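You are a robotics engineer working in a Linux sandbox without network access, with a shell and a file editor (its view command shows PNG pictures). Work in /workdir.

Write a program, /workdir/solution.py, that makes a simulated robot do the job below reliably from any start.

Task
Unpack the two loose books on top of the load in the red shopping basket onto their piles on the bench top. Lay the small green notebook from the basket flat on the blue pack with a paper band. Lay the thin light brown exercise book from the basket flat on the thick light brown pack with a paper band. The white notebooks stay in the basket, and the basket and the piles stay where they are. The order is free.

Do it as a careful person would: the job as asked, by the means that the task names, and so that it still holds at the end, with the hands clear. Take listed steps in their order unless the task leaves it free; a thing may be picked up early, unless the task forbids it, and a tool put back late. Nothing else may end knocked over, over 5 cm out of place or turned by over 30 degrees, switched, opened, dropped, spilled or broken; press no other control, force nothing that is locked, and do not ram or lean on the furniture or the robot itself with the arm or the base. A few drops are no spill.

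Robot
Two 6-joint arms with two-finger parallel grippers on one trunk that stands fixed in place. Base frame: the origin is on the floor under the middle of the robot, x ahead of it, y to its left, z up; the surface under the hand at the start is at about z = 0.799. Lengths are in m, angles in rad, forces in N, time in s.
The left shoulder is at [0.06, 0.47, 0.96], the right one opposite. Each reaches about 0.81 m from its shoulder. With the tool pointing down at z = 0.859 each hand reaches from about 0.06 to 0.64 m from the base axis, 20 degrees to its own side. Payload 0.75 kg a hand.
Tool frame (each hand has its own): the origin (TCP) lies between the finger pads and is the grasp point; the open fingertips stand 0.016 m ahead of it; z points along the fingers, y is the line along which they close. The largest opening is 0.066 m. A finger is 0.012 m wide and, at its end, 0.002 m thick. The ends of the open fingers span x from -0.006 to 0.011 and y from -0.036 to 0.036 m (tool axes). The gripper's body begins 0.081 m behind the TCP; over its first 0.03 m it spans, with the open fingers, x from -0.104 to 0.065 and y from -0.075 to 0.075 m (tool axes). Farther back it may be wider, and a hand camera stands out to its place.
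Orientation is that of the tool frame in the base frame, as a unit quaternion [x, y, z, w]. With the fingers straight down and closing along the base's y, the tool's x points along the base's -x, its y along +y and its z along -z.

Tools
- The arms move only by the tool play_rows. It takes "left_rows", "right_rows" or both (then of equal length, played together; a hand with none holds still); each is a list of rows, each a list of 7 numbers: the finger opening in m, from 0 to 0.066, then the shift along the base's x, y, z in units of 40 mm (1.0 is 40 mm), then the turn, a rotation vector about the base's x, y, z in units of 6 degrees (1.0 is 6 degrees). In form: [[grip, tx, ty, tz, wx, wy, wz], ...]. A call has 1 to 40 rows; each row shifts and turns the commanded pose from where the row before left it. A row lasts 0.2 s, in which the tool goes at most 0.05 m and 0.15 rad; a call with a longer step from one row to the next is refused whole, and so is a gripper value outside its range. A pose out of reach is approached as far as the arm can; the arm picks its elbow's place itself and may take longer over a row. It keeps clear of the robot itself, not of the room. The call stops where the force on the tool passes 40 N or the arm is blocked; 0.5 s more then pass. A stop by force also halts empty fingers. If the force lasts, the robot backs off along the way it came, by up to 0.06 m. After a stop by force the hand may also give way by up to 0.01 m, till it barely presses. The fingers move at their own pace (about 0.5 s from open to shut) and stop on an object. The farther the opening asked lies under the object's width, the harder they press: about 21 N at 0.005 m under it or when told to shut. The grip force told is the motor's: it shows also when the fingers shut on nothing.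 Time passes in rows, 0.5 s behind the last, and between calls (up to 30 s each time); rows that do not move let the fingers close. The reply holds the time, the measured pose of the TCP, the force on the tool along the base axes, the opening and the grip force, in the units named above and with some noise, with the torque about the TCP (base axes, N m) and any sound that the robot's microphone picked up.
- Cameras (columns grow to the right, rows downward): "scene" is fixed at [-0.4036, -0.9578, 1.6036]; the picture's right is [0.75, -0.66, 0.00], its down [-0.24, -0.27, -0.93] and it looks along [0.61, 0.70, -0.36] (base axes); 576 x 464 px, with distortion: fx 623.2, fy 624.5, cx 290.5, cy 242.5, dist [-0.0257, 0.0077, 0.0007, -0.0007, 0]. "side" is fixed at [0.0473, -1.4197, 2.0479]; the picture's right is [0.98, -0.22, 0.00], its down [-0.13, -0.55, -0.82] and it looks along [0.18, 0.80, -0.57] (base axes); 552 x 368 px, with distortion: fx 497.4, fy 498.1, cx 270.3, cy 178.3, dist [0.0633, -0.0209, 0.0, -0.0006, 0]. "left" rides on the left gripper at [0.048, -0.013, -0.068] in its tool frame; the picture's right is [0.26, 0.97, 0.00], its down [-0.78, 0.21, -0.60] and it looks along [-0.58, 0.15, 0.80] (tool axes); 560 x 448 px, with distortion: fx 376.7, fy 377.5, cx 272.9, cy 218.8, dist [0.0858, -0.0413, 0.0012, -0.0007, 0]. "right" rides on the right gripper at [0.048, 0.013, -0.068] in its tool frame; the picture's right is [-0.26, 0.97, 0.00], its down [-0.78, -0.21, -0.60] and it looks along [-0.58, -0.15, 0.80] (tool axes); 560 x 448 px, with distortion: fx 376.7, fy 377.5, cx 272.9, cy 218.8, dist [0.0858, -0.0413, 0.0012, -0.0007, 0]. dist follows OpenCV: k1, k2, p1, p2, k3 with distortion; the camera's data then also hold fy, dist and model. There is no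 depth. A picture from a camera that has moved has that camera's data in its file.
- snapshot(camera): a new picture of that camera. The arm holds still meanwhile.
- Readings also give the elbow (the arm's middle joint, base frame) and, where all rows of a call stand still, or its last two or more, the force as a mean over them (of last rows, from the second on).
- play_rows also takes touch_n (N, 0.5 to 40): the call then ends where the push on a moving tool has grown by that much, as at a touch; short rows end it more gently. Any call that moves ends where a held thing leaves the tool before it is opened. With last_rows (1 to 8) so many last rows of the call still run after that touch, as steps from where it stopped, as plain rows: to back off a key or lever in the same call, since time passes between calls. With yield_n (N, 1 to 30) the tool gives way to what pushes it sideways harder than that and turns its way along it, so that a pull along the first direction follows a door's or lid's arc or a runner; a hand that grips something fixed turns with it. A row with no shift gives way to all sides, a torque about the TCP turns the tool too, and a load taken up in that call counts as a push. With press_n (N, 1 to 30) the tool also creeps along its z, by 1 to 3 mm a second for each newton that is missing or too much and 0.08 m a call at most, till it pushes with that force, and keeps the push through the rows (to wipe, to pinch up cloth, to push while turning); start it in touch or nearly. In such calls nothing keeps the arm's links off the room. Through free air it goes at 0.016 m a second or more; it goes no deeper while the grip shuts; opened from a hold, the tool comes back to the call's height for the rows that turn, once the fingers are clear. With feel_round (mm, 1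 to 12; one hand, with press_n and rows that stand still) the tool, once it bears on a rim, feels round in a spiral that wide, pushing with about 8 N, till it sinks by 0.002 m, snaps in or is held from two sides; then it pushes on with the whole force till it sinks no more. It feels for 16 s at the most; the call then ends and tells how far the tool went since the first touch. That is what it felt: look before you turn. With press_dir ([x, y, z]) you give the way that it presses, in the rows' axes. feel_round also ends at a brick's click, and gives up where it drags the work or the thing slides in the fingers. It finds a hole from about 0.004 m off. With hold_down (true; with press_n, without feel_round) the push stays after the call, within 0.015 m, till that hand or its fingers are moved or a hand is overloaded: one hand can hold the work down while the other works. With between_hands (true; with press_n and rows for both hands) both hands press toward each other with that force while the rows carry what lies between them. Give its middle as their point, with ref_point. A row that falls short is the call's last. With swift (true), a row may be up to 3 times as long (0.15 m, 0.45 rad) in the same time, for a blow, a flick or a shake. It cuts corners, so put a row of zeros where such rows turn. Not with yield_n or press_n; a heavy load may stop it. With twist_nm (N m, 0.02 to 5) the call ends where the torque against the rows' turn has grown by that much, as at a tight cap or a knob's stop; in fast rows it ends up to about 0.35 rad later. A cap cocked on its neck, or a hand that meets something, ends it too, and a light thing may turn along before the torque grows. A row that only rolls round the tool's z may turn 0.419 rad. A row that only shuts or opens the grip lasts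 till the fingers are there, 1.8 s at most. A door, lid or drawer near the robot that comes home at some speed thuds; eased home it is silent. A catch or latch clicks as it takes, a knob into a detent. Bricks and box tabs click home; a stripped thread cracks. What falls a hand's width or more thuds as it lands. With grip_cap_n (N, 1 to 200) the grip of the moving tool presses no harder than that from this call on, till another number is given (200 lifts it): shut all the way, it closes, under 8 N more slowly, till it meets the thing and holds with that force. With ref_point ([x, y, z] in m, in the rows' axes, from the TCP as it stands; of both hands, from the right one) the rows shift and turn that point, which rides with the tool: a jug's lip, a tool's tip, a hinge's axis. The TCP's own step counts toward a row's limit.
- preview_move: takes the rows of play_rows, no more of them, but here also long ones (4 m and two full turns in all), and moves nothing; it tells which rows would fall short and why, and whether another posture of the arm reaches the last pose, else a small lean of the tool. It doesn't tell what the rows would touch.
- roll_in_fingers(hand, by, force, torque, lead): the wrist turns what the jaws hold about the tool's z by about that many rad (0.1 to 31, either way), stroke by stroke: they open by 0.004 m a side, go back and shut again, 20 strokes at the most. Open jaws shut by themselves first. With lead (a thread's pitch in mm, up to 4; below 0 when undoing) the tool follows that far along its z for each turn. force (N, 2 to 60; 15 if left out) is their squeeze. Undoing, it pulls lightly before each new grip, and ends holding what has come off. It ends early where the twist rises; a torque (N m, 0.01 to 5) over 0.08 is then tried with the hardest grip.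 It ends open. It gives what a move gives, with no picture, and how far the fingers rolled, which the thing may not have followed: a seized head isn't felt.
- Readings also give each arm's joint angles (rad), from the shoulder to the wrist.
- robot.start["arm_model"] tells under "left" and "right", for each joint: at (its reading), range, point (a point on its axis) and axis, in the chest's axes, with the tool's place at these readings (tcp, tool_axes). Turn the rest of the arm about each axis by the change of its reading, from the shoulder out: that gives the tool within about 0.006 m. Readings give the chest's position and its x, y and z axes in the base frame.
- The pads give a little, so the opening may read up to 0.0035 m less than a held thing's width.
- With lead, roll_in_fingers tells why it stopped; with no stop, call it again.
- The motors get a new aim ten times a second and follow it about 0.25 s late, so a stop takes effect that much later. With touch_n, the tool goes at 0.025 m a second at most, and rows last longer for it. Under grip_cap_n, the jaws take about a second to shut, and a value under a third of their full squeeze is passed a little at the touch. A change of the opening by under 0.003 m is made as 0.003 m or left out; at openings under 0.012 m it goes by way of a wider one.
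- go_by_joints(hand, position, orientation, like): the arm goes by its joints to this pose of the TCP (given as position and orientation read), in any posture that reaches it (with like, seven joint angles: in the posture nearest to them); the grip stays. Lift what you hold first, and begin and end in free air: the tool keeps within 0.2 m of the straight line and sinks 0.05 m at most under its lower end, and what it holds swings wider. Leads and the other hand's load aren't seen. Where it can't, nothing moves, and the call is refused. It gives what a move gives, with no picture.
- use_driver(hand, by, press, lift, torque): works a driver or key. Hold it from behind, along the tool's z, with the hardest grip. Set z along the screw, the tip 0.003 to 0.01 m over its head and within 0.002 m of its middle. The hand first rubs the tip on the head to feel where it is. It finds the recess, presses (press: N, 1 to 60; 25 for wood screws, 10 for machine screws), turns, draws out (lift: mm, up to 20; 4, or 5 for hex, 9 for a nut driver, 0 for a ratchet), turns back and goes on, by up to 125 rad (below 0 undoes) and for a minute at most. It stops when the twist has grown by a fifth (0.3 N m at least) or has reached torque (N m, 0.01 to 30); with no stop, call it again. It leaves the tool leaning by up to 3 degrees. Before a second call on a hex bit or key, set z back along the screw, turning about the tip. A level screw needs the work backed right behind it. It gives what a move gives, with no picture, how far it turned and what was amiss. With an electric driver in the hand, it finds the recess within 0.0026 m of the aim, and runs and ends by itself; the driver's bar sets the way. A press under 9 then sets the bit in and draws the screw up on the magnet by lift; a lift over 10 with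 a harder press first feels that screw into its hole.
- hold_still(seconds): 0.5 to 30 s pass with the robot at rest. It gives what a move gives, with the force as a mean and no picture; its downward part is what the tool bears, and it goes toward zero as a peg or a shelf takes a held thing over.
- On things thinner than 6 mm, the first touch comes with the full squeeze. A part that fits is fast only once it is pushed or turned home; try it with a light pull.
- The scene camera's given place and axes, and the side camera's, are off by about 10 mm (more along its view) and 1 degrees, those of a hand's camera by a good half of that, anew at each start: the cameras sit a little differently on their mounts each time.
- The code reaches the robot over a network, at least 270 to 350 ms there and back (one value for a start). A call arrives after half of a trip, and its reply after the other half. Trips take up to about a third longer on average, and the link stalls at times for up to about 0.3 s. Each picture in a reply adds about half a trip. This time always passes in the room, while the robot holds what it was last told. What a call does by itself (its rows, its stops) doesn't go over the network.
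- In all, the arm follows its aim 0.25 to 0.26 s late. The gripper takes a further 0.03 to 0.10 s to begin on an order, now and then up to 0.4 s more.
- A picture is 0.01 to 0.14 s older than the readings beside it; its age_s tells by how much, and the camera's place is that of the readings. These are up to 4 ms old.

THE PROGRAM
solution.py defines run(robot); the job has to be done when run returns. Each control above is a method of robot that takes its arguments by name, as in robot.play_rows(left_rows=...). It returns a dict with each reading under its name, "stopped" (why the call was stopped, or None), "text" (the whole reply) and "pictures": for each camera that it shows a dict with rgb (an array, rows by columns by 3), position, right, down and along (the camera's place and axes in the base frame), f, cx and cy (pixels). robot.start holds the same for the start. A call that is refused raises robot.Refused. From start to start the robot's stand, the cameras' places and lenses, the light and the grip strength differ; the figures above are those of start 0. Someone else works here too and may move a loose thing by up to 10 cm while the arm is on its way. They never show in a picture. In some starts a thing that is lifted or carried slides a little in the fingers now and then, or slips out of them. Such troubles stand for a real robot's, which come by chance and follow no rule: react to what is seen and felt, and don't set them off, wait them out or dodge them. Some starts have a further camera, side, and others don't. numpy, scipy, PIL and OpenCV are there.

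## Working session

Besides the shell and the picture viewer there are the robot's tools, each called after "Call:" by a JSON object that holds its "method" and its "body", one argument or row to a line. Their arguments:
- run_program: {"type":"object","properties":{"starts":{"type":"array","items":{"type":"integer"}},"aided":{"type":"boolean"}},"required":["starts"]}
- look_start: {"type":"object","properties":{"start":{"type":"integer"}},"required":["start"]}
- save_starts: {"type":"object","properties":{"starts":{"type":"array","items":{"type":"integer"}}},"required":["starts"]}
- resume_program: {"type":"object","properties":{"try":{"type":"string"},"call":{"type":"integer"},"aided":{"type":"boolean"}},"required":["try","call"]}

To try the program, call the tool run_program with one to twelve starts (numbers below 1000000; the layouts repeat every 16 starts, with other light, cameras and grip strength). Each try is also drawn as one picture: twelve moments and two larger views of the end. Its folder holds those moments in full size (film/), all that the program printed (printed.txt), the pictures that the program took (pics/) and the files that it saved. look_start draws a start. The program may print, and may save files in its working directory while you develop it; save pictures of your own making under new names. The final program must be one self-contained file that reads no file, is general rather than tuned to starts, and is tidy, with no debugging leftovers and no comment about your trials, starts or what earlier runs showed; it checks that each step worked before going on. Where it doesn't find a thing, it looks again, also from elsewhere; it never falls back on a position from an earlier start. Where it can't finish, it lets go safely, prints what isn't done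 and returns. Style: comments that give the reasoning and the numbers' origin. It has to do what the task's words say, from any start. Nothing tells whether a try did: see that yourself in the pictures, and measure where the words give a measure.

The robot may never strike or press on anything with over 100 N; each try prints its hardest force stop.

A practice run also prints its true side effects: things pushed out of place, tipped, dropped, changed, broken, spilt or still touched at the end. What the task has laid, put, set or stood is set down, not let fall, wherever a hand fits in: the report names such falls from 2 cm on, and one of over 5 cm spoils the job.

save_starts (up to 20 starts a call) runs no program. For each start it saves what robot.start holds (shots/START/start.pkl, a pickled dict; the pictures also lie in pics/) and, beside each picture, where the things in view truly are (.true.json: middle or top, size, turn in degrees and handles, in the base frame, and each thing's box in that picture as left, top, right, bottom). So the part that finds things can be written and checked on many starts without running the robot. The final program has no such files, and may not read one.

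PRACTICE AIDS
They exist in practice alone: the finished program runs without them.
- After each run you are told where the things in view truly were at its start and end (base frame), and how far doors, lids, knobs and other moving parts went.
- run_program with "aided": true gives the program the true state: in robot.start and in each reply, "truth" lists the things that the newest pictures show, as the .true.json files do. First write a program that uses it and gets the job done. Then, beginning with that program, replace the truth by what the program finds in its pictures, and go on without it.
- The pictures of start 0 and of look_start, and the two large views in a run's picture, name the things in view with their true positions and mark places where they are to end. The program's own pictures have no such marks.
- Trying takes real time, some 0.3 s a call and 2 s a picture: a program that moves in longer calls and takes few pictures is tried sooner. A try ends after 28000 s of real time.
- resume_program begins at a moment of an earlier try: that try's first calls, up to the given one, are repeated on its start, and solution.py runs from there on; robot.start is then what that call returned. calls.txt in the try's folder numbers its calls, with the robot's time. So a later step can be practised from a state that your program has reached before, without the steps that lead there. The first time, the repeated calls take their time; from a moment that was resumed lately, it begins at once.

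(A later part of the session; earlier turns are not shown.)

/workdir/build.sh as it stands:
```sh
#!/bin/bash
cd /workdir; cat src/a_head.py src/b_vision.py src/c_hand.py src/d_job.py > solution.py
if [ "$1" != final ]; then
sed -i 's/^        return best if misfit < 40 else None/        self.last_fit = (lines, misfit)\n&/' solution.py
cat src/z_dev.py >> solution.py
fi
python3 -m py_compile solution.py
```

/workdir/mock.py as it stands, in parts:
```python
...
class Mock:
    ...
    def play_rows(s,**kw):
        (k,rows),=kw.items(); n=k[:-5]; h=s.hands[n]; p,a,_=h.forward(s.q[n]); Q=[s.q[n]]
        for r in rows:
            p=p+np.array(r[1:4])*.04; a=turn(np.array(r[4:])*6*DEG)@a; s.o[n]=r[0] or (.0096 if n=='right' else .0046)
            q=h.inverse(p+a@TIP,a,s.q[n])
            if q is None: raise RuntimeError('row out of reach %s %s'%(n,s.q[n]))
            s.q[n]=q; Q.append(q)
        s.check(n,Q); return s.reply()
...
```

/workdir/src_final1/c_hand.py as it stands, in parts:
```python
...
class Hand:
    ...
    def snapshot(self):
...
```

View /workdir/m.png

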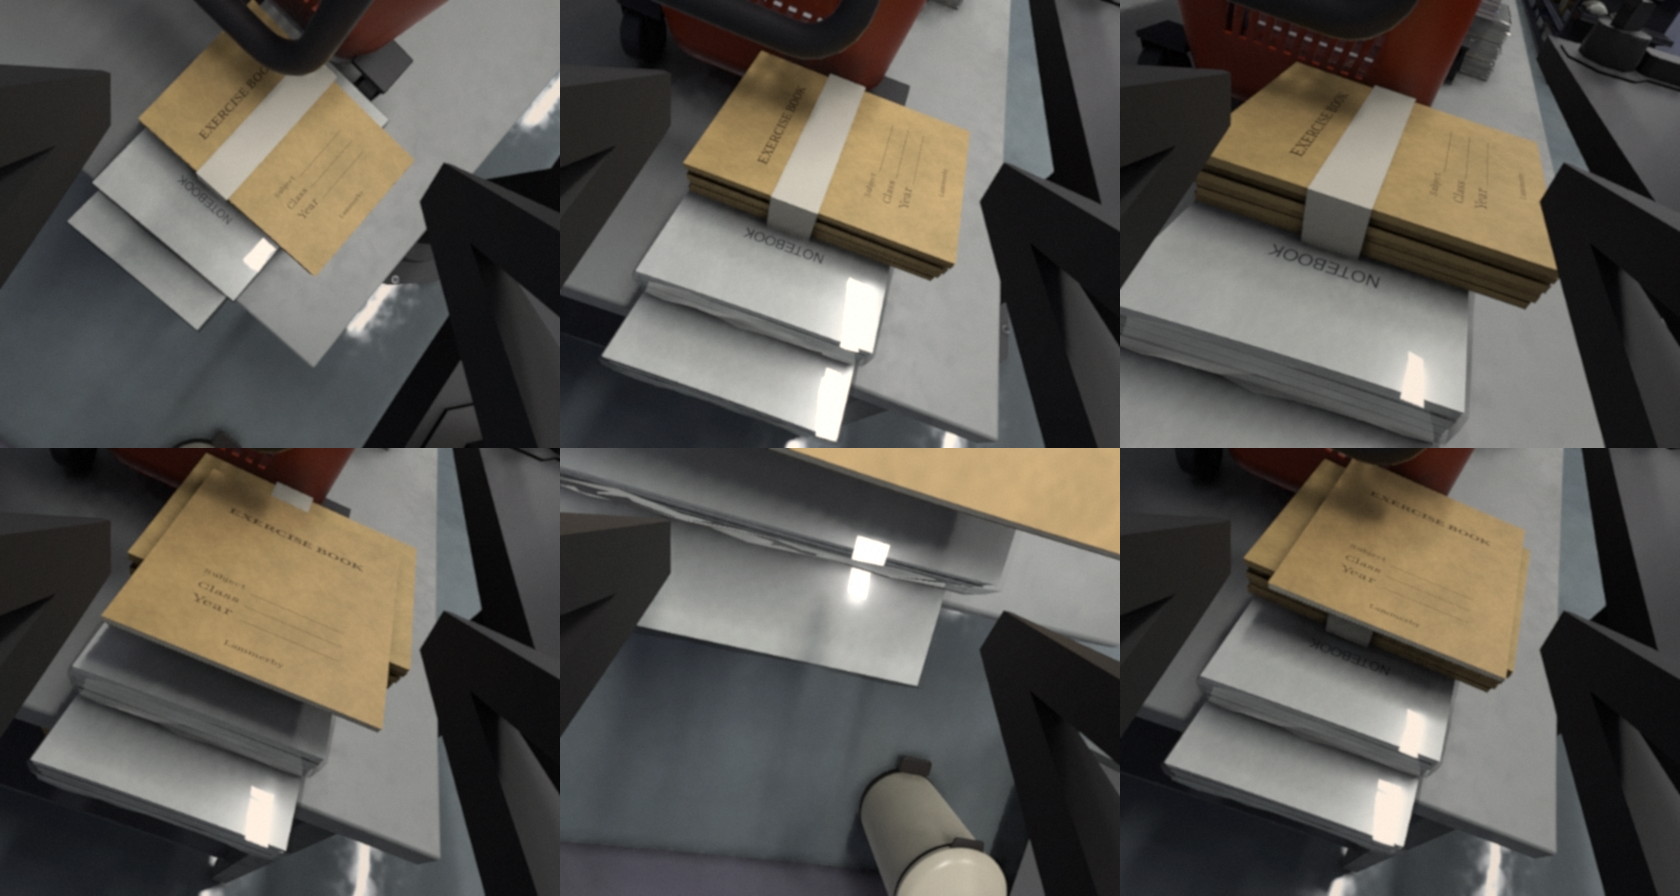

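```bash
cd /workdir && bash build.sh && echo ok
```

```text
ok
```

Call:
{"method": "run_program", "body": {
  "starts": [202,205]
}}

```text
start 202: the program ran to its end; ended at 205 s after 121 calls; force stops 0; side effects: none; picture: runs/018_start202/film.png
truly, at the start (base frame, m): small plain notebook middle [0.509, 0.002, 1.191], turned -94.0 degrees; small notebook pack of six middle [0.455, -0.305, 0.926], turned -4.0 degrees; exercise book middle [0.529, 0.0, 1.183], turned -94.0 degrees; exercise book pack of six middle [0.5, 0.323, 0.901], turned -94.0 degrees; notebook pack of five middle [0.475, -0.306, 0.888], turned -94.0 degrees; notebook pack of five middle [0.475, -0.306, 0.853], turned -94.0 degrees; bench basket pull handle middle [0.618, 0.282, 1.026], turned to -0.0 degrees (shut 0.0, open 140.0); notebook pack of four middle [0.522, 0.342, 0.861], turned -4.0 degrees; bench basket rear handle middle [0.584, -0.18, 1.163], turned to -0.0 degrees (shut 0.0, open 92.0); notebook pack of four middle [0.525, 0.392, 0.821], turned -4.0 degrees; notebook pack of five middle [0.475, -0.306, 0.818], turned -94.0 degrees; bench basket front handle middle [0.61, 0.181, 1.163], turned to -0.0 degrees (shut 0.0, open 92.0)
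truly, at the end (base frame, m): small plain notebook middle [0.452, -0.313, 0.951], turned -3.0 degrees; small notebook pack of six middle [0.455, -0.305, 0.926], turned -4.0 degrees; exercise book middle [0.5, 0.323, 0.923], turned 175.0 degrees; exercise book pack of six middle [0.5, 0.323, 0.901], turned -94.0 degrees; bench basket rear handle middle [0.584, -0.18, 1.163], turned to -0.0 degrees (shut 0.0, open 92.0); bench basket pull handle middle [0.618, 0.282, 1.026], turned to -0.0 degrees (shut 0.0, open 140.0); bench basket front handle middle [0.61, 0.181, 1.163], turned to -0.0 degrees (shut 0.0, open 92.0); notebook pack of five middle [0.475, -0.306, 0.888], turned -94.0 degrees; notebook pack of four middle [0.522, 0.342, 0.861], turned -4.0 degrees
truly, parts that move: bench basket pull handle turns from 0 (shut) to 140 (open) degrees: -0 at the start, -0 to -0 on the way, -0 at the end; bench basket rear handle turns from 0 (shut) to 92 (open) degrees: -0 at the start, -0 to -0 on the way, -0 at the end; bench basket front handle turns from 0 (shut) to 92 (open) degrees: -0 at the start, -0 to -0 on the way, -0 at the end; bench basket rear left wheel turns from 0 (shut) to 360 (open) degrees: -0 at the start, -0 to -0 on the way, -0 at the end; white grid notebook cover turns from 0 (shut) to 180 (open) degrees: -0 at the start, -0 to -0 on the way, -0 at the end; bench basket rear right wheel turns from 0 (shut) to 360 (open) degrees: -0 at the start, -0 to -0 on the way, -0 at the end; bench basket front left wheel turns from 0 (shut) to 360 (open) degrees: -0 at the start, -0 to -0 on the way, -0 at the end; bench basket front right wheel turns from 0 (shut) to 360 (open) degrees: -0 at the start, -0 to -0 on the way, -0 at the end

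start 205: the program ran to its end; ended at 206 s after 123 calls; force stops 0; side effects: none; picture: runs/018_start205/film.png
truly, at the start (base frame, m): small plain notebook middle [0.532, 0.014, 1.188], turned -95.0 degrees; small notebook pack of six middle [0.47, -0.292, 0.922], turned -5.0 degrees; exercise book middle [0.552, 0.012, 1.18], turned -95.0 degrees; exercise book pack of six middle [0.531, 0.335, 0.897], turned -95.0 degrees; notebook pack of five middle [0.49, -0.294, 0.885], turned -95.0 degrees; notebook pack of five middle [0.49, -0.294, 0.85], turned -95.0 degrees; notebook pack of four middle [0.552, 0.353, 0.857], turned -5.0 degrees; bench basket pull handle middle [0.647, 0.291, 1.023], turned to -0.0 degrees (shut 0.0, open 140.0); bench basket rear handle middle [0.603, -0.17, 1.159], turned to -0.0 degrees (shut 0.0, open 92.0); notebook pack of five middle [0.49, -0.294, 0.815], turned -95.0 degrees; notebook pack of four middle [0.557, 0.403, 0.817], turned -5.0 degrees; bench basket front handle middle [0.637, 0.191, 1.159], turned to -0.0 degrees (shut 0.0, open 92.0)
truly, at the end (base frame, m): small plain notebook middle [0.471, -0.3, 0.947], turned -6.0 degrees; small notebook pack of six middle [0.47, -0.292, 0.922], turned -5.0 degrees; exercise book middle [0.533, 0.335, 0.92], turned 174.0 degrees; exercise book pack of six middle [0.531, 0.335, 0.897], turned -95.0 degrees; bench basket front handle middle [0.637, 0.191, 1.159], turned to -0.0 degrees (shut 0.0, open 92.0); bench basket pull handle middle [0.647, 0.291, 1.023], turned to -0.0 degrees (shut 0.0, open 140.0); bench basket rear handle middle [0.603, -0.17, 1.159], turned to -0.0 degrees (shut 0.0, open 92.0); notebook pack of five middle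 [0.49, -0.294, 0.885], turned -95.0 degrees
truly, parts that move: bench basket pull handle turns from 0 (shut) to 140 (open) degrees: -0 at the start, -0 to -0 on the way, -0 at the end; bench basket rear handle turns from 0 (shut) to 92 (open) degrees: -0 at the start, -0 to -0 on the way, -0 at the end; bench basket front handle turns from 0 (shut) to 92 (open) degrees: -0 at the start, -0 to -0 on the way, -0 at the end; bench basket rear left wheel turns from 0 (shut) to 360 (open) degrees: -0 at the start, -0.1 to -0 on the way, -0.1 at the end; white grid notebook cover turns from 0 (shut) to 180 (open) degrees: -0 at the start, -0 to -0 on the way, -0 at the end; white ruled notebook cover turns from 0 (shut) to 180 (open) degrees: -0 at the start, -0 to -0 on the way, -0 at the end; bench basket rear right wheel turns from 0 (shut) to 360 (open) degrees: -0.1 at the start, -0.1 to -0.1 on the way, -0.1 at the end; bench basket front left wheel turns from 0 (shut) to 360 (open) degrees: -0.1 at the start, -0.1 to -0.1 on the way, -0.1 at the end
```

```bash
cd /workdir && cat > solution.py <<'E'
import numpy as np
def run(robot):
    s = robot.start
    print({k: s[k] for k in ('t', 'left_position', 'left_contact_force', 'left_opening') if k in s})
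    for cam in ('left', 'side', 'scene'):
        r = robot.snapshot(camera=cam)
        T = r.get('truth') or []
        T = T['things'] if isinstance(T, dict) else T
        if cam == 'scene':
            for t in T:
                if t['name'].startswith('exercise'): print(t['name'], t['centre'], t['yaw'], t['tilt'])
E
head -3 runs/017_start202/calls.txt
```

```text
1 2.6 s go_by_joints
2 4.9 s go_by_joints
3 5.2 s snapshot
```

Call:
{"method": "resume_program", "body": {
  "try": "017_start202",
  "call": 115,
  "aided": true
}}

```text
start 202: the program ran to its end; ended at 198 s after 3 calls; force stops 0; side effects: none; picture: runs/019_start202/film.png
truly, at the start (base frame, m): small plain notebook middle [0.509, 0.002, 1.191], turned -94.0 degrees; small notebook pack of six middle [0.455, -0.305, 0.926], turned -4.0 degrees; exercise book middle [0.529, 0.0, 1.183], turned -94.0 degrees; exercise book pack of six middle [0.5, 0.323, 0.901], turned -94.0 degrees; notebook pack of five middle [0.475, -0.306, 0.888], turned -94.0 degrees; notebook pack of five middle [0.475, -0.306, 0.853], turned -94.0 degrees; bench basket pull handle middle [0.618, 0.282, 1.026], turned to -0.0 degrees (shut 0.0, open 140.0); notebook pack of four middle [0.522, 0.342, 0.861], turned -4.0 degrees; bench basket rear handle middle [0.584, -0.18, 1.163], turned to -0.0 degrees (shut 0.0, open 92.0); notebook pack of four middle [0.525, 0.392, 0.821], turned -4.0 degrees; notebook pack of five middle [0.475, -0.306, 0.818], turned -94.0 degrees; bench basket front handle middle [0.61, 0.181, 1.163], turned to -0.0 degrees (shut 0.0, open 92.0)
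truly, at the end (base frame, m): small plain notebook middle [0.455, -0.315, 0.951], turned -3.0 degrees; small notebook pack of six middle [0.455, -0.305, 0.926], turned -4.0 degrees; exercise book middle [0.495, 0.318, 0.923], turned 173.0 degrees; exercise book pack of six middle [0.506, 0.32, 0.901], turned -96.0 degrees; notebook pack of four middle [0.522, 0.342, 0.861], turned -4.0 degrees; notebook pack of four middle [0.525, 0.392, 0.821], turned -4.0 degrees; bench basket pull handle middle [0.618, 0.282, 1.026], turned to -0.0 degrees (shut 0.0, open 140.0); bench basket front left wheel middle [0.462, 0.189, 0.832], turned to -0.0 degrees (shut 0.0, open 360.0); bench basket front handle middle [0.61, 0.181, 1.163], turned to -0.0 degrees (shut 0.0, open 92.0); bench basket front right wheel middle [0.758, 0.167, 0.832], turned to -0.0 degrees (shut 0.0, open 360.0); bench basket rear handle middle [0.584, -0.18, 1.163], turned to -0.0 degrees (shut 0.0, open 92.0); notebook pack of five middle [0.475, -0.306, 0.888], turned -94.0 degrees; notebook pack of three middle [0.598, 0.005, 0.933], turned 175.0 degrees; notebook pack of three middle [0.598, 0.009, 1.003], turned 174.0 degrees; notebook pack of three middle [0.597, -0.002, 0.898], turned 177.0 degrees; shopping basket middle [0.597, 0.001, 0.991], turned -94.0 degrees
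truly, parts that move: bench basket pull handle turns from 0 (shut) to 140 (open) degrees: -0 at the start, -0 to -0 on the way, -0 at the end; bench basket rear handle turns from 0 (shut) to 92 (open) degrees: -0 at the start, -0 to -0 on the way, -0 at the end; bench basket front handle turns from 0 (shut) to 92 (open) degrees: -0 at the start, -0 to -0 on the way, -0 at the end; bench basket rear left wheel turns from 0 (shut) to 360 (open) degrees: -0 at the start, -0 to -0 on the way, -0 at the end; white grid notebook cover turns from 0 (shut) to 180 (open) degrees: -0 at the start, -0 to -0 on the way, -0 at the end; bench basket rear right wheel turns from 0 (shut) to 360 (open) degrees: -0 at the start, -0 to -0 on the way, -0 at the end; bench basket front left wheel turns from 0 (shut) to 360 (open) degrees: -0 at the start, -0 to -0 on the way, -0 at the end; bench basket front right wheel turns from 0 (shut) to 360 (open) degrees: -0 at the start, -0 to -0 on the way, -0 at the end
{'t': 196.7, 'left_position': [0.5086, 0.4253, 0.9259], 'left_contact_force': [17.8, 3.8, -0.3], 'left_opening': 0.0661}
exercise book [0.495, 0.318, 0.923] 173.0 0
exercise book pack of six [0.506, 0.32, 0.901] -96.0 0
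```

```bash
cd /workdir && ls runs/019_start202/pics | tail -8; python3 - <<'E'
import cv2,numpy as np,glob
d='runs/019_start202/pics/'
ims=[cv2.imread(sorted(glob.glob(d+f'*_{c}.png'))[-1]) for c in ('left','side','scene')]
ims=[cv2.resize(i,(int(i.shape[1]*600/i.shape[0]),600),interpolation=cv2.INTER_CUBIC) for i in ims]
cv2.imwrite('m.png',np.hstack([ims[0],ims[2]]))
E
```

```text
144_left.json
144_left.png
145_side.json
145_side.png
146_scene.json
146_scene.png
```

View /workdir/m.png

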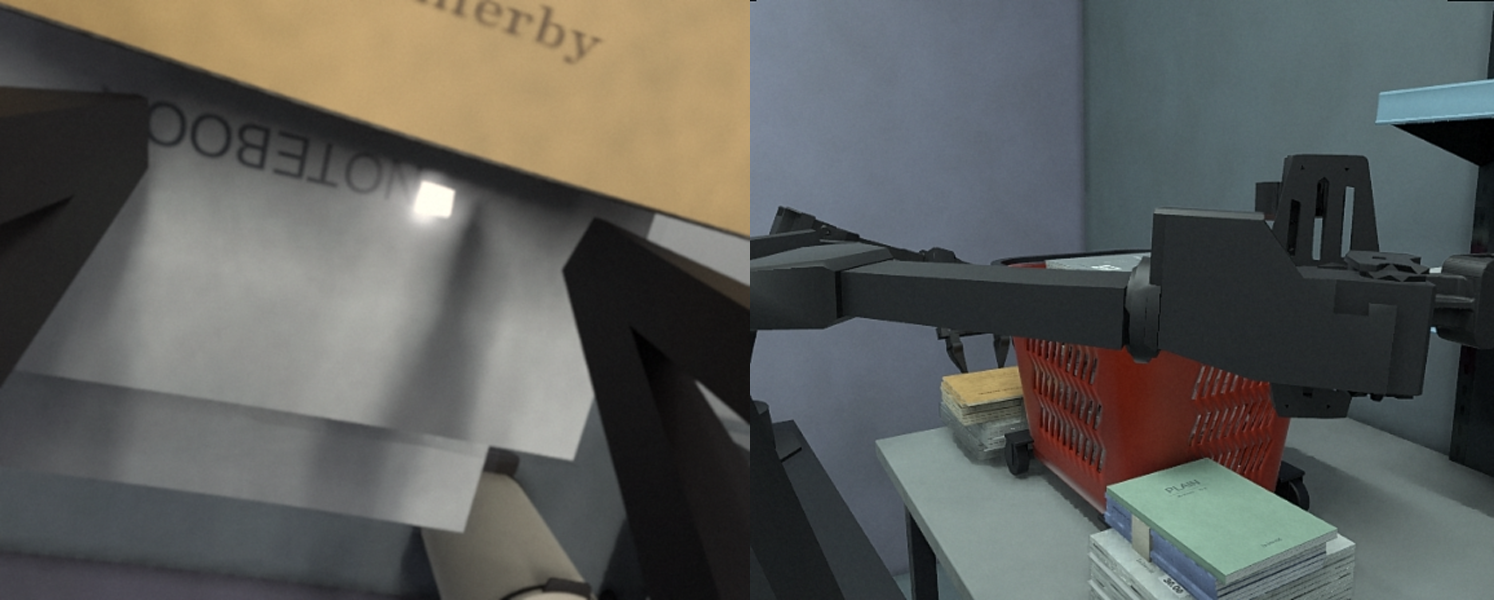

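Call:
{"method": "resume_program", "body": {
  "try": "017_start202",
  "call": 114,
  "aided": true
}}

```text
start 202: the program ran to its end; ended at 196 s after 3 calls; force stops 0; side effects: exercise a is still touched; picture: runs/020_start202/film.png
truly, at the start (base frame, m): small plain notebook middle [0.509, 0.002, 1.191], turned -94.0 degrees; small notebook pack of six middle [0.455, -0.305, 0.926], turned -4.0 degrees; exercise book middle [0.529, 0.0, 1.183], turned -94.0 degrees; exercise book pack of six middle [0.5, 0.323, 0.901], turned -94.0 degrees; notebook pack of five middle [0.475, -0.306, 0.888], turned -94.0 degrees; notebook pack of five middle [0.475, -0.306, 0.853], turned -94.0 degrees; bench basket pull handle middle [0.618, 0.282, 1.026], turned to -0.0 degrees (shut 0.0, open 140.0); notebook pack of four middle [0.522, 0.342, 0.861], turned -4.0 degrees; bench basket rear handle middle [0.584, -0.18, 1.163], turned to -0.0 degrees (shut 0.0, open 92.0); notebook pack of four middle [0.525, 0.392, 0.821], turned -4.0 degrees; notebook pack of five middle [0.475, -0.306, 0.818], turned -94.0 degrees; bench basket front handle middle [0.61, 0.181, 1.163], turned to -0.0 degrees (shut 0.0, open 92.0)
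truly, at the end (base frame, m): small plain notebook middle [0.455, -0.315, 0.951], turned -3.0 degrees; small notebook pack of six middle [0.455, -0.305, 0.926], turned -4.0 degrees; exercise book middle [0.503, 0.342, 0.923], turned 175.0 degrees; exercise book pack of six middle [0.5, 0.323, 0.901], turned -94.0 degrees; notebook pack of four middle [0.525, 0.392, 0.821], turned -4.0 degrees; notebook pack of four middle [0.522, 0.342, 0.861], turned -4.0 degrees; bench basket pull handle middle [0.618, 0.282, 1.026], turned to -0.0 degrees (shut 0.0, open 140.0); bench basket front left wheel middle [0.462, 0.189, 0.832], turned to -0.0 degrees (shut 0.0, open 360.0); bench basket front handle middle [0.61, 0.181, 1.163], turned to -0.0 degrees (shut 0.0, open 92.0); bench basket front right wheel middle [0.758, 0.167, 0.832], turned to -0.0 degrees (shut 0.0, open 360.0); bench basket rear handle middle [0.584, -0.18, 1.163], turned to -0.0 degrees (shut 0.0, open 92.0); notebook pack of five middle [0.475, -0.306, 0.888], turned -94.0 degrees; notebook pack of three middle [0.598, 0.005, 0.933], turned 175.0 degrees; notebook pack of three middle [0.598, 0.009, 1.003], turned 174.0 degrees; notebook pack of five middle [0.475, -0.306, 0.853], turned -94.0 degrees
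truly, parts that move: bench basket pull handle turns from 0 (shut) to 140 (open) degrees: -0 at the start, -0 to -0 on the way, -0 at the end; bench basket rear handle turns from 0 (shut) to 92 (open) degrees: -0 at the start, -0 to -0 on the way, -0 at the end; bench basket front handle turns from 0 (shut) to 92 (open) degrees: -0 at the start, -0 to -0 on the way, -0 at the end; bench basket rear left wheel turns from 0 (shut) to 360 (open) degrees: -0 at the start, -0 to -0 on the way, -0 at the end; white grid notebook cover turns from 0 (shut) to 180 (open) degrees: -0 at the start, -0 to -0 on the way, -0 at the end; bench basket rear right wheel turns from 0 (shut) to 360 (open) degrees: -0 at the start, -0 to -0 on the way, -0 at the end; bench basket front left wheel turns from 0 (shut) to 360 (open) degrees: -0 at the start, -0 to -0 on the way, -0 at the end; bench basket front right wheel turns from 0 (shut) to 360 (open) degrees: -0 at the start, -0 to -0 on the way, -0 at the end
{'t': 194.9, 'left_position': [0.5122, 0.4441, 0.9255], 'left_contact_force': [18.1, 4.6, -0.2], 'left_opening': 0.0661}
exercise book [0.503, 0.342, 0.923] 175.0 0
exercise book pack of six [0.5, 0.323, 0.901] -94.0 0
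```

Call:
{"method": "resume_program", "body": {
  "try": "017_start202",
  "call": 113,
  "aided": true
}}

```text
start 202: the program ran to its end; ended at 194 s after 3 calls; force stops 0; side effects: none; picture: runs/021_start202/film.png
truly, at the start (base frame, m): small plain notebook middle [0.509, 0.002, 1.191], turned -94.0 degrees; small notebook pack of six middle [0.455, -0.305, 0.926], turned -4.0 degrees; exercise book middle [0.529, 0.0, 1.183], turned -94.0 degrees; exercise book pack of six middle [0.5, 0.323, 0.901], turned -94.0 degrees; notebook pack of five middle [0.475, -0.306, 0.888], turned -94.0 degrees; notebook pack of five middle [0.475, -0.306, 0.853], turned -94.0 degrees; bench basket pull handle middle [0.618, 0.282, 1.026], turned to -0.0 degrees (shut 0.0, open 140.0); notebook pack of four middle [0.522, 0.342, 0.861], turned -4.0 degrees; bench basket rear handle middle [0.584, -0.18, 1.163], turned to -0.0 degrees (shut 0.0, open 92.0); notebook pack of four middle [0.525, 0.392, 0.821], turned -4.0 degrees; notebook pack of five middle [0.475, -0.306, 0.818], turned -94.0 degrees; bench basket front handle middle [0.61, 0.181, 1.163], turned to -0.0 degrees (shut 0.0, open 92.0)
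truly, at the end (base frame, m): small plain notebook middle [0.455, -0.315, 0.951], turned -3.0 degrees; small notebook pack of six middle [0.455, -0.305, 0.926], turned -4.0 degrees; exercise book middle [0.506, 0.368, 0.923], turned 175.0 degrees; exercise book pack of six middle [0.5, 0.323, 0.901], turned -94.0 degrees; notebook pack of four middle [0.525, 0.392, 0.821], turned -4.0 degrees; notebook pack of four middle [0.522, 0.342, 0.861], turned -4.0 degrees; bench basket pull handle middle [0.618, 0.282, 1.026], turned to -0.0 degrees (shut 0.0, open 140.0); bench basket front left wheel middle [0.462, 0.189, 0.832], turned to -0.0 degrees (shut 0.0, open 360.0); bench basket rear handle middle [0.584, -0.18, 1.163], turned to -0.0 degrees (shut 0.0, open 92.0); bench basket front handle middle [0.61, 0.181, 1.163], turned to -0.0 degrees (shut 0.0, open 92.0); bench basket front right wheel middle [0.758, 0.167, 0.832], turned to -0.0 degrees (shut 0.0, open 360.0); notebook pack of five middle [0.475, -0.306, 0.888], turned -94.0 degrees; notebook pack of five middle [0.475, -0.306, 0.853], turned -94.0 degrees
truly, parts that move: bench basket pull handle turns from 0 (shut) to 140 (open) degrees: -0 at the start, -0 to -0 on the way, -0 at the end; bench basket rear handle turns from 0 (shut) to 92 (open) degrees: -0 at the start, -0 to -0 on the way, -0 at the end; bench basket front handle turns from 0 (shut) to 92 (open) degrees: -0 at the start, -0 to -0 on the way, -0 at the end; bench basket rear left wheel turns from 0 (shut) to 360 (open) degrees: -0 at the start, -0 to -0 on the way, -0 at the end; white grid notebook cover turns from 0 (shut) to 180 (open) degrees: -0 at the start, -0 to -0 on the way, -0 at the end; bench basket rear right wheel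 turns from 0 (shut) to 360 (open) degrees: -0 at the start, -0 to -0 on the way, -0 at the end; bench basket front left wheel turns from 0 (shut) to 360 (open) degrees: -0 at the start, -0 to -0 on the way, -0 at the end; bench basket front right wheel turns from 0 (shut) to 360 (open) degrees: -0 at the start, -0 to -0 on the way, -0 at the end
{'t': 192.2, 'left_position': [0.5148, 0.4902, 0.9277], 'left_contact_force': [18.6, 6.2, -0.3], 'left_opening': 0.0661}
exercise book [0.506, 0.368, 0.923] 175.0 0
exercise book pack of six [0.5, 0.323, 0.901] -94.0 0
```

```bash
cd /workdir && cat > solution.py <<'E'
import numpy as np
def run(robot):
    def tell(r0):
        r = robot.snapshot(camera='scene')
        T = r.get('truth') or []
        T = T['things'] if isinstance(T, dict) else T
        print(r0['left_position'], r0['left_contact_force'], [(t['centre'], t['yaw'], t['tilt']) for t in T if t['name'].startswith('exercise')])
        return T
    T = tell(robot.start)
    print([(t['name'], t['size']) for t in T if t['name'].startswith('exercise')])
    d = np.array([-0.0036, -0.0188, 0]) / 0.0191
    for i in range(10):
        r = robot.play_rows(left_rows=[[0.066, *(d * 0.002 / 0.04), 0, 0, 0]])
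        tell(r)
E
```

```text
(no output)
```

Call:
{"method": "resume_program", "body": {
  "try": "017_start202",
  "call": 114,
  "aided": true
}}

```text
start 202: the program ran to its end; ended at 211 s after 21 calls; force stops 0; side effects: exercise a is still touched; picture: runs/022_start202/film.png
truly, at the start (base frame, m): small plain notebook middle [0.509, 0.002, 1.191], turned -94.0 degrees; small notebook pack of six middle [0.455, -0.305, 0.926], turned -4.0 degrees; exercise book middle [0.529, 0.0, 1.183], turned -94.0 degrees; exercise book pack of six middle [0.5, 0.323, 0.901], turned -94.0 degrees; notebook pack of five middle [0.475, -0.306, 0.888], turned -94.0 degrees; notebook pack of five middle [0.475, -0.306, 0.853], turned -94.0 degrees; bench basket pull handle middle [0.618, 0.282, 1.026], turned to -0.0 degrees (shut 0.0, open 140.0); notebook pack of four middle [0.522, 0.342, 0.861], turned -4.0 degrees; bench basket rear handle middle [0.584, -0.18, 1.163], turned to -0.0 degrees (shut 0.0, open 92.0); notebook pack of four middle [0.525, 0.392, 0.821], turned -4.0 degrees; notebook pack of five middle [0.475, -0.306, 0.818], turned -94.0 degrees; bench basket front handle middle [0.61, 0.181, 1.163], turned to -0.0 degrees (shut 0.0, open 92.0)
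truly, at the end (base frame, m): small plain notebook middle [0.455, -0.315, 0.951], turned -3.0 degrees; small notebook pack of six middle [0.455, -0.305, 0.926], turned -4.0 degrees; exercise book middle [0.497, 0.321, 0.923], turned 174.0 degrees; exercise book pack of six middle [0.505, 0.321, 0.901], turned -96.0 degrees; notebook pack of four middle [0.522, 0.342, 0.861], turned -4.0 degrees; notebook pack of four middle [0.525, 0.392, 0.821], turned -4.0 degrees; bench basket pull handle middle [0.618, 0.282, 1.026], turned to -0.0 degrees (shut 0.0, open 140.0); bench basket front left wheel middle [0.462, 0.189, 0.832], turned to -0.0 degrees (shut 0.0, open 360.0); bench basket front handle middle [0.61, 0.181, 1.163], turned to -0.0 degrees (shut 0.0, open 92.0); bench basket front right wheel middle [0.758, 0.167, 0.832], turned to -0.0 degrees (shut 0.0, open 360.0); bench basket rear handle middle [0.584, -0.18, 1.163], turned to -0.0 degrees (shut 0.0, open 92.0); notebook pack of five middle [0.475, -0.306, 0.888], turned -94.0 degrees; notebook pack of three middle [0.598, 0.005, 0.933], turned 175.0 degrees; notebook pack of three middle [0.598, 0.009, 1.003], turned 174.0 degrees; notebook pack of three middle [0.597, -0.002, 0.898], turned 177.0 degrees; shopping basket middle [0.597, 0.001, 0.991], turned -94.0 degrees
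truly, parts that move: bench basket pull handle turns from 0 (shut) to 140 (open) degrees: -0 at the start, -0 to -0 on the way, -0 at the end; bench basket rear handle turns from 0 (shut) to 92 (open) degrees: -0 at the start, -0 to -0 on the way, -0 at the end; bench basket front handle turns from 0 (shut) to 92 (open) degrees: -0 at the start, -0 to -0 on the way, -0 at the end; bench basket front left wheel turns from 0 (shut) to 360 (open) degrees: -0 at the start, -0 to -0 on the way, -0 at the end; bench basket front right wheel turns from 0 (shut) to 360 (open) degrees: -0 at the start, -0 to -0 on the way, -0 at the end
[0.5122, 0.4441, 0.9255] [18.1, 4.6, -0.2] [([0.503, 0.342, 0.923], 175.0, 0), ([0.5, 0.323, 0.901], -94.0, 0)]
[('exercise book', [0.172, 0.177, 0.005]), ('exercise book pack of six', [0.15, 0.21, 0.04])]
[0.512, 0.4417, 0.9257] [19.2, 3.6, -0.4] [([0.503, 0.34, 0.923], 175.0, 0), ([0.5, 0.323, 0.901], -94.0, 0)]
[0.511, 0.4398, 0.9257] [19.6, 3.3, -1.0] [([0.502, 0.338, 0.923], 175.0, 0), ([0.5, 0.323, 0.901], -94.0, 0)]
[0.5108, 0.4372, 0.9261] [17.8, 3.1, -0.8] [([0.502, 0.335, 0.923], 175.0, 0), ([0.5, 0.323, 0.901], -94.0, 0)]
[0.5098, 0.4355, 0.9262] [19.9, 3.8, -0.3] [([0.502, 0.333, 0.923], 175.0, 0), ([0.5, 0.323, 0.901], -94.0, 0)]
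[0.5097, 0.4327, 0.926] [19.2, 4.1, 0.5] [([0.496, 0.33, 0.923], 173.0, 0), ([0.505, 0.321, 0.901], -96.0, 0)]
[0.509, 0.4313, 0.9261] [19.6, 3.2, -0.5] [([0.496, 0.329, 0.923], 173.0, 0), ([0.505, 0.321, 0.901], -96.0, 0)]
[0.5089, 0.4288, 0.926] [20.1, 4.3, -0.5] [([0.496, 0.326, 0.923], 173.0, 0), ([0.505, 0.321, 0.901], -96.0, 0)]
[0.5087, 0.4267, 0.9261] [19.5, 3.7, -0.1] [([0.496, 0.324, 0.923], 174.0, 0), ([0.505, 0.321, 0.901], -96.0, 0)]
[0.5082, 0.4254, 0.9263] [19.5, 3.0, -0.4] [([0.496, 0.323, 0.923], 174.0, 0), ([0.505, 0.321, 0.901], -96.0, 0)]
[0.5082, 0.4227, 0.9263] [18.8, 3.3, -0.3] [([0.497, 0.321, 0.923], 174.0, 0), ([0.505, 0.321, 0.901], -96.0, 0)]
```

```bash
cd /workdir && bash build.sh final && md5sum solution.py && cmp solution.py runs/017_start200/solution.py && echo same
```

```text
6b188569bc98905b691e40e04232ecc2  solution.py
same
```

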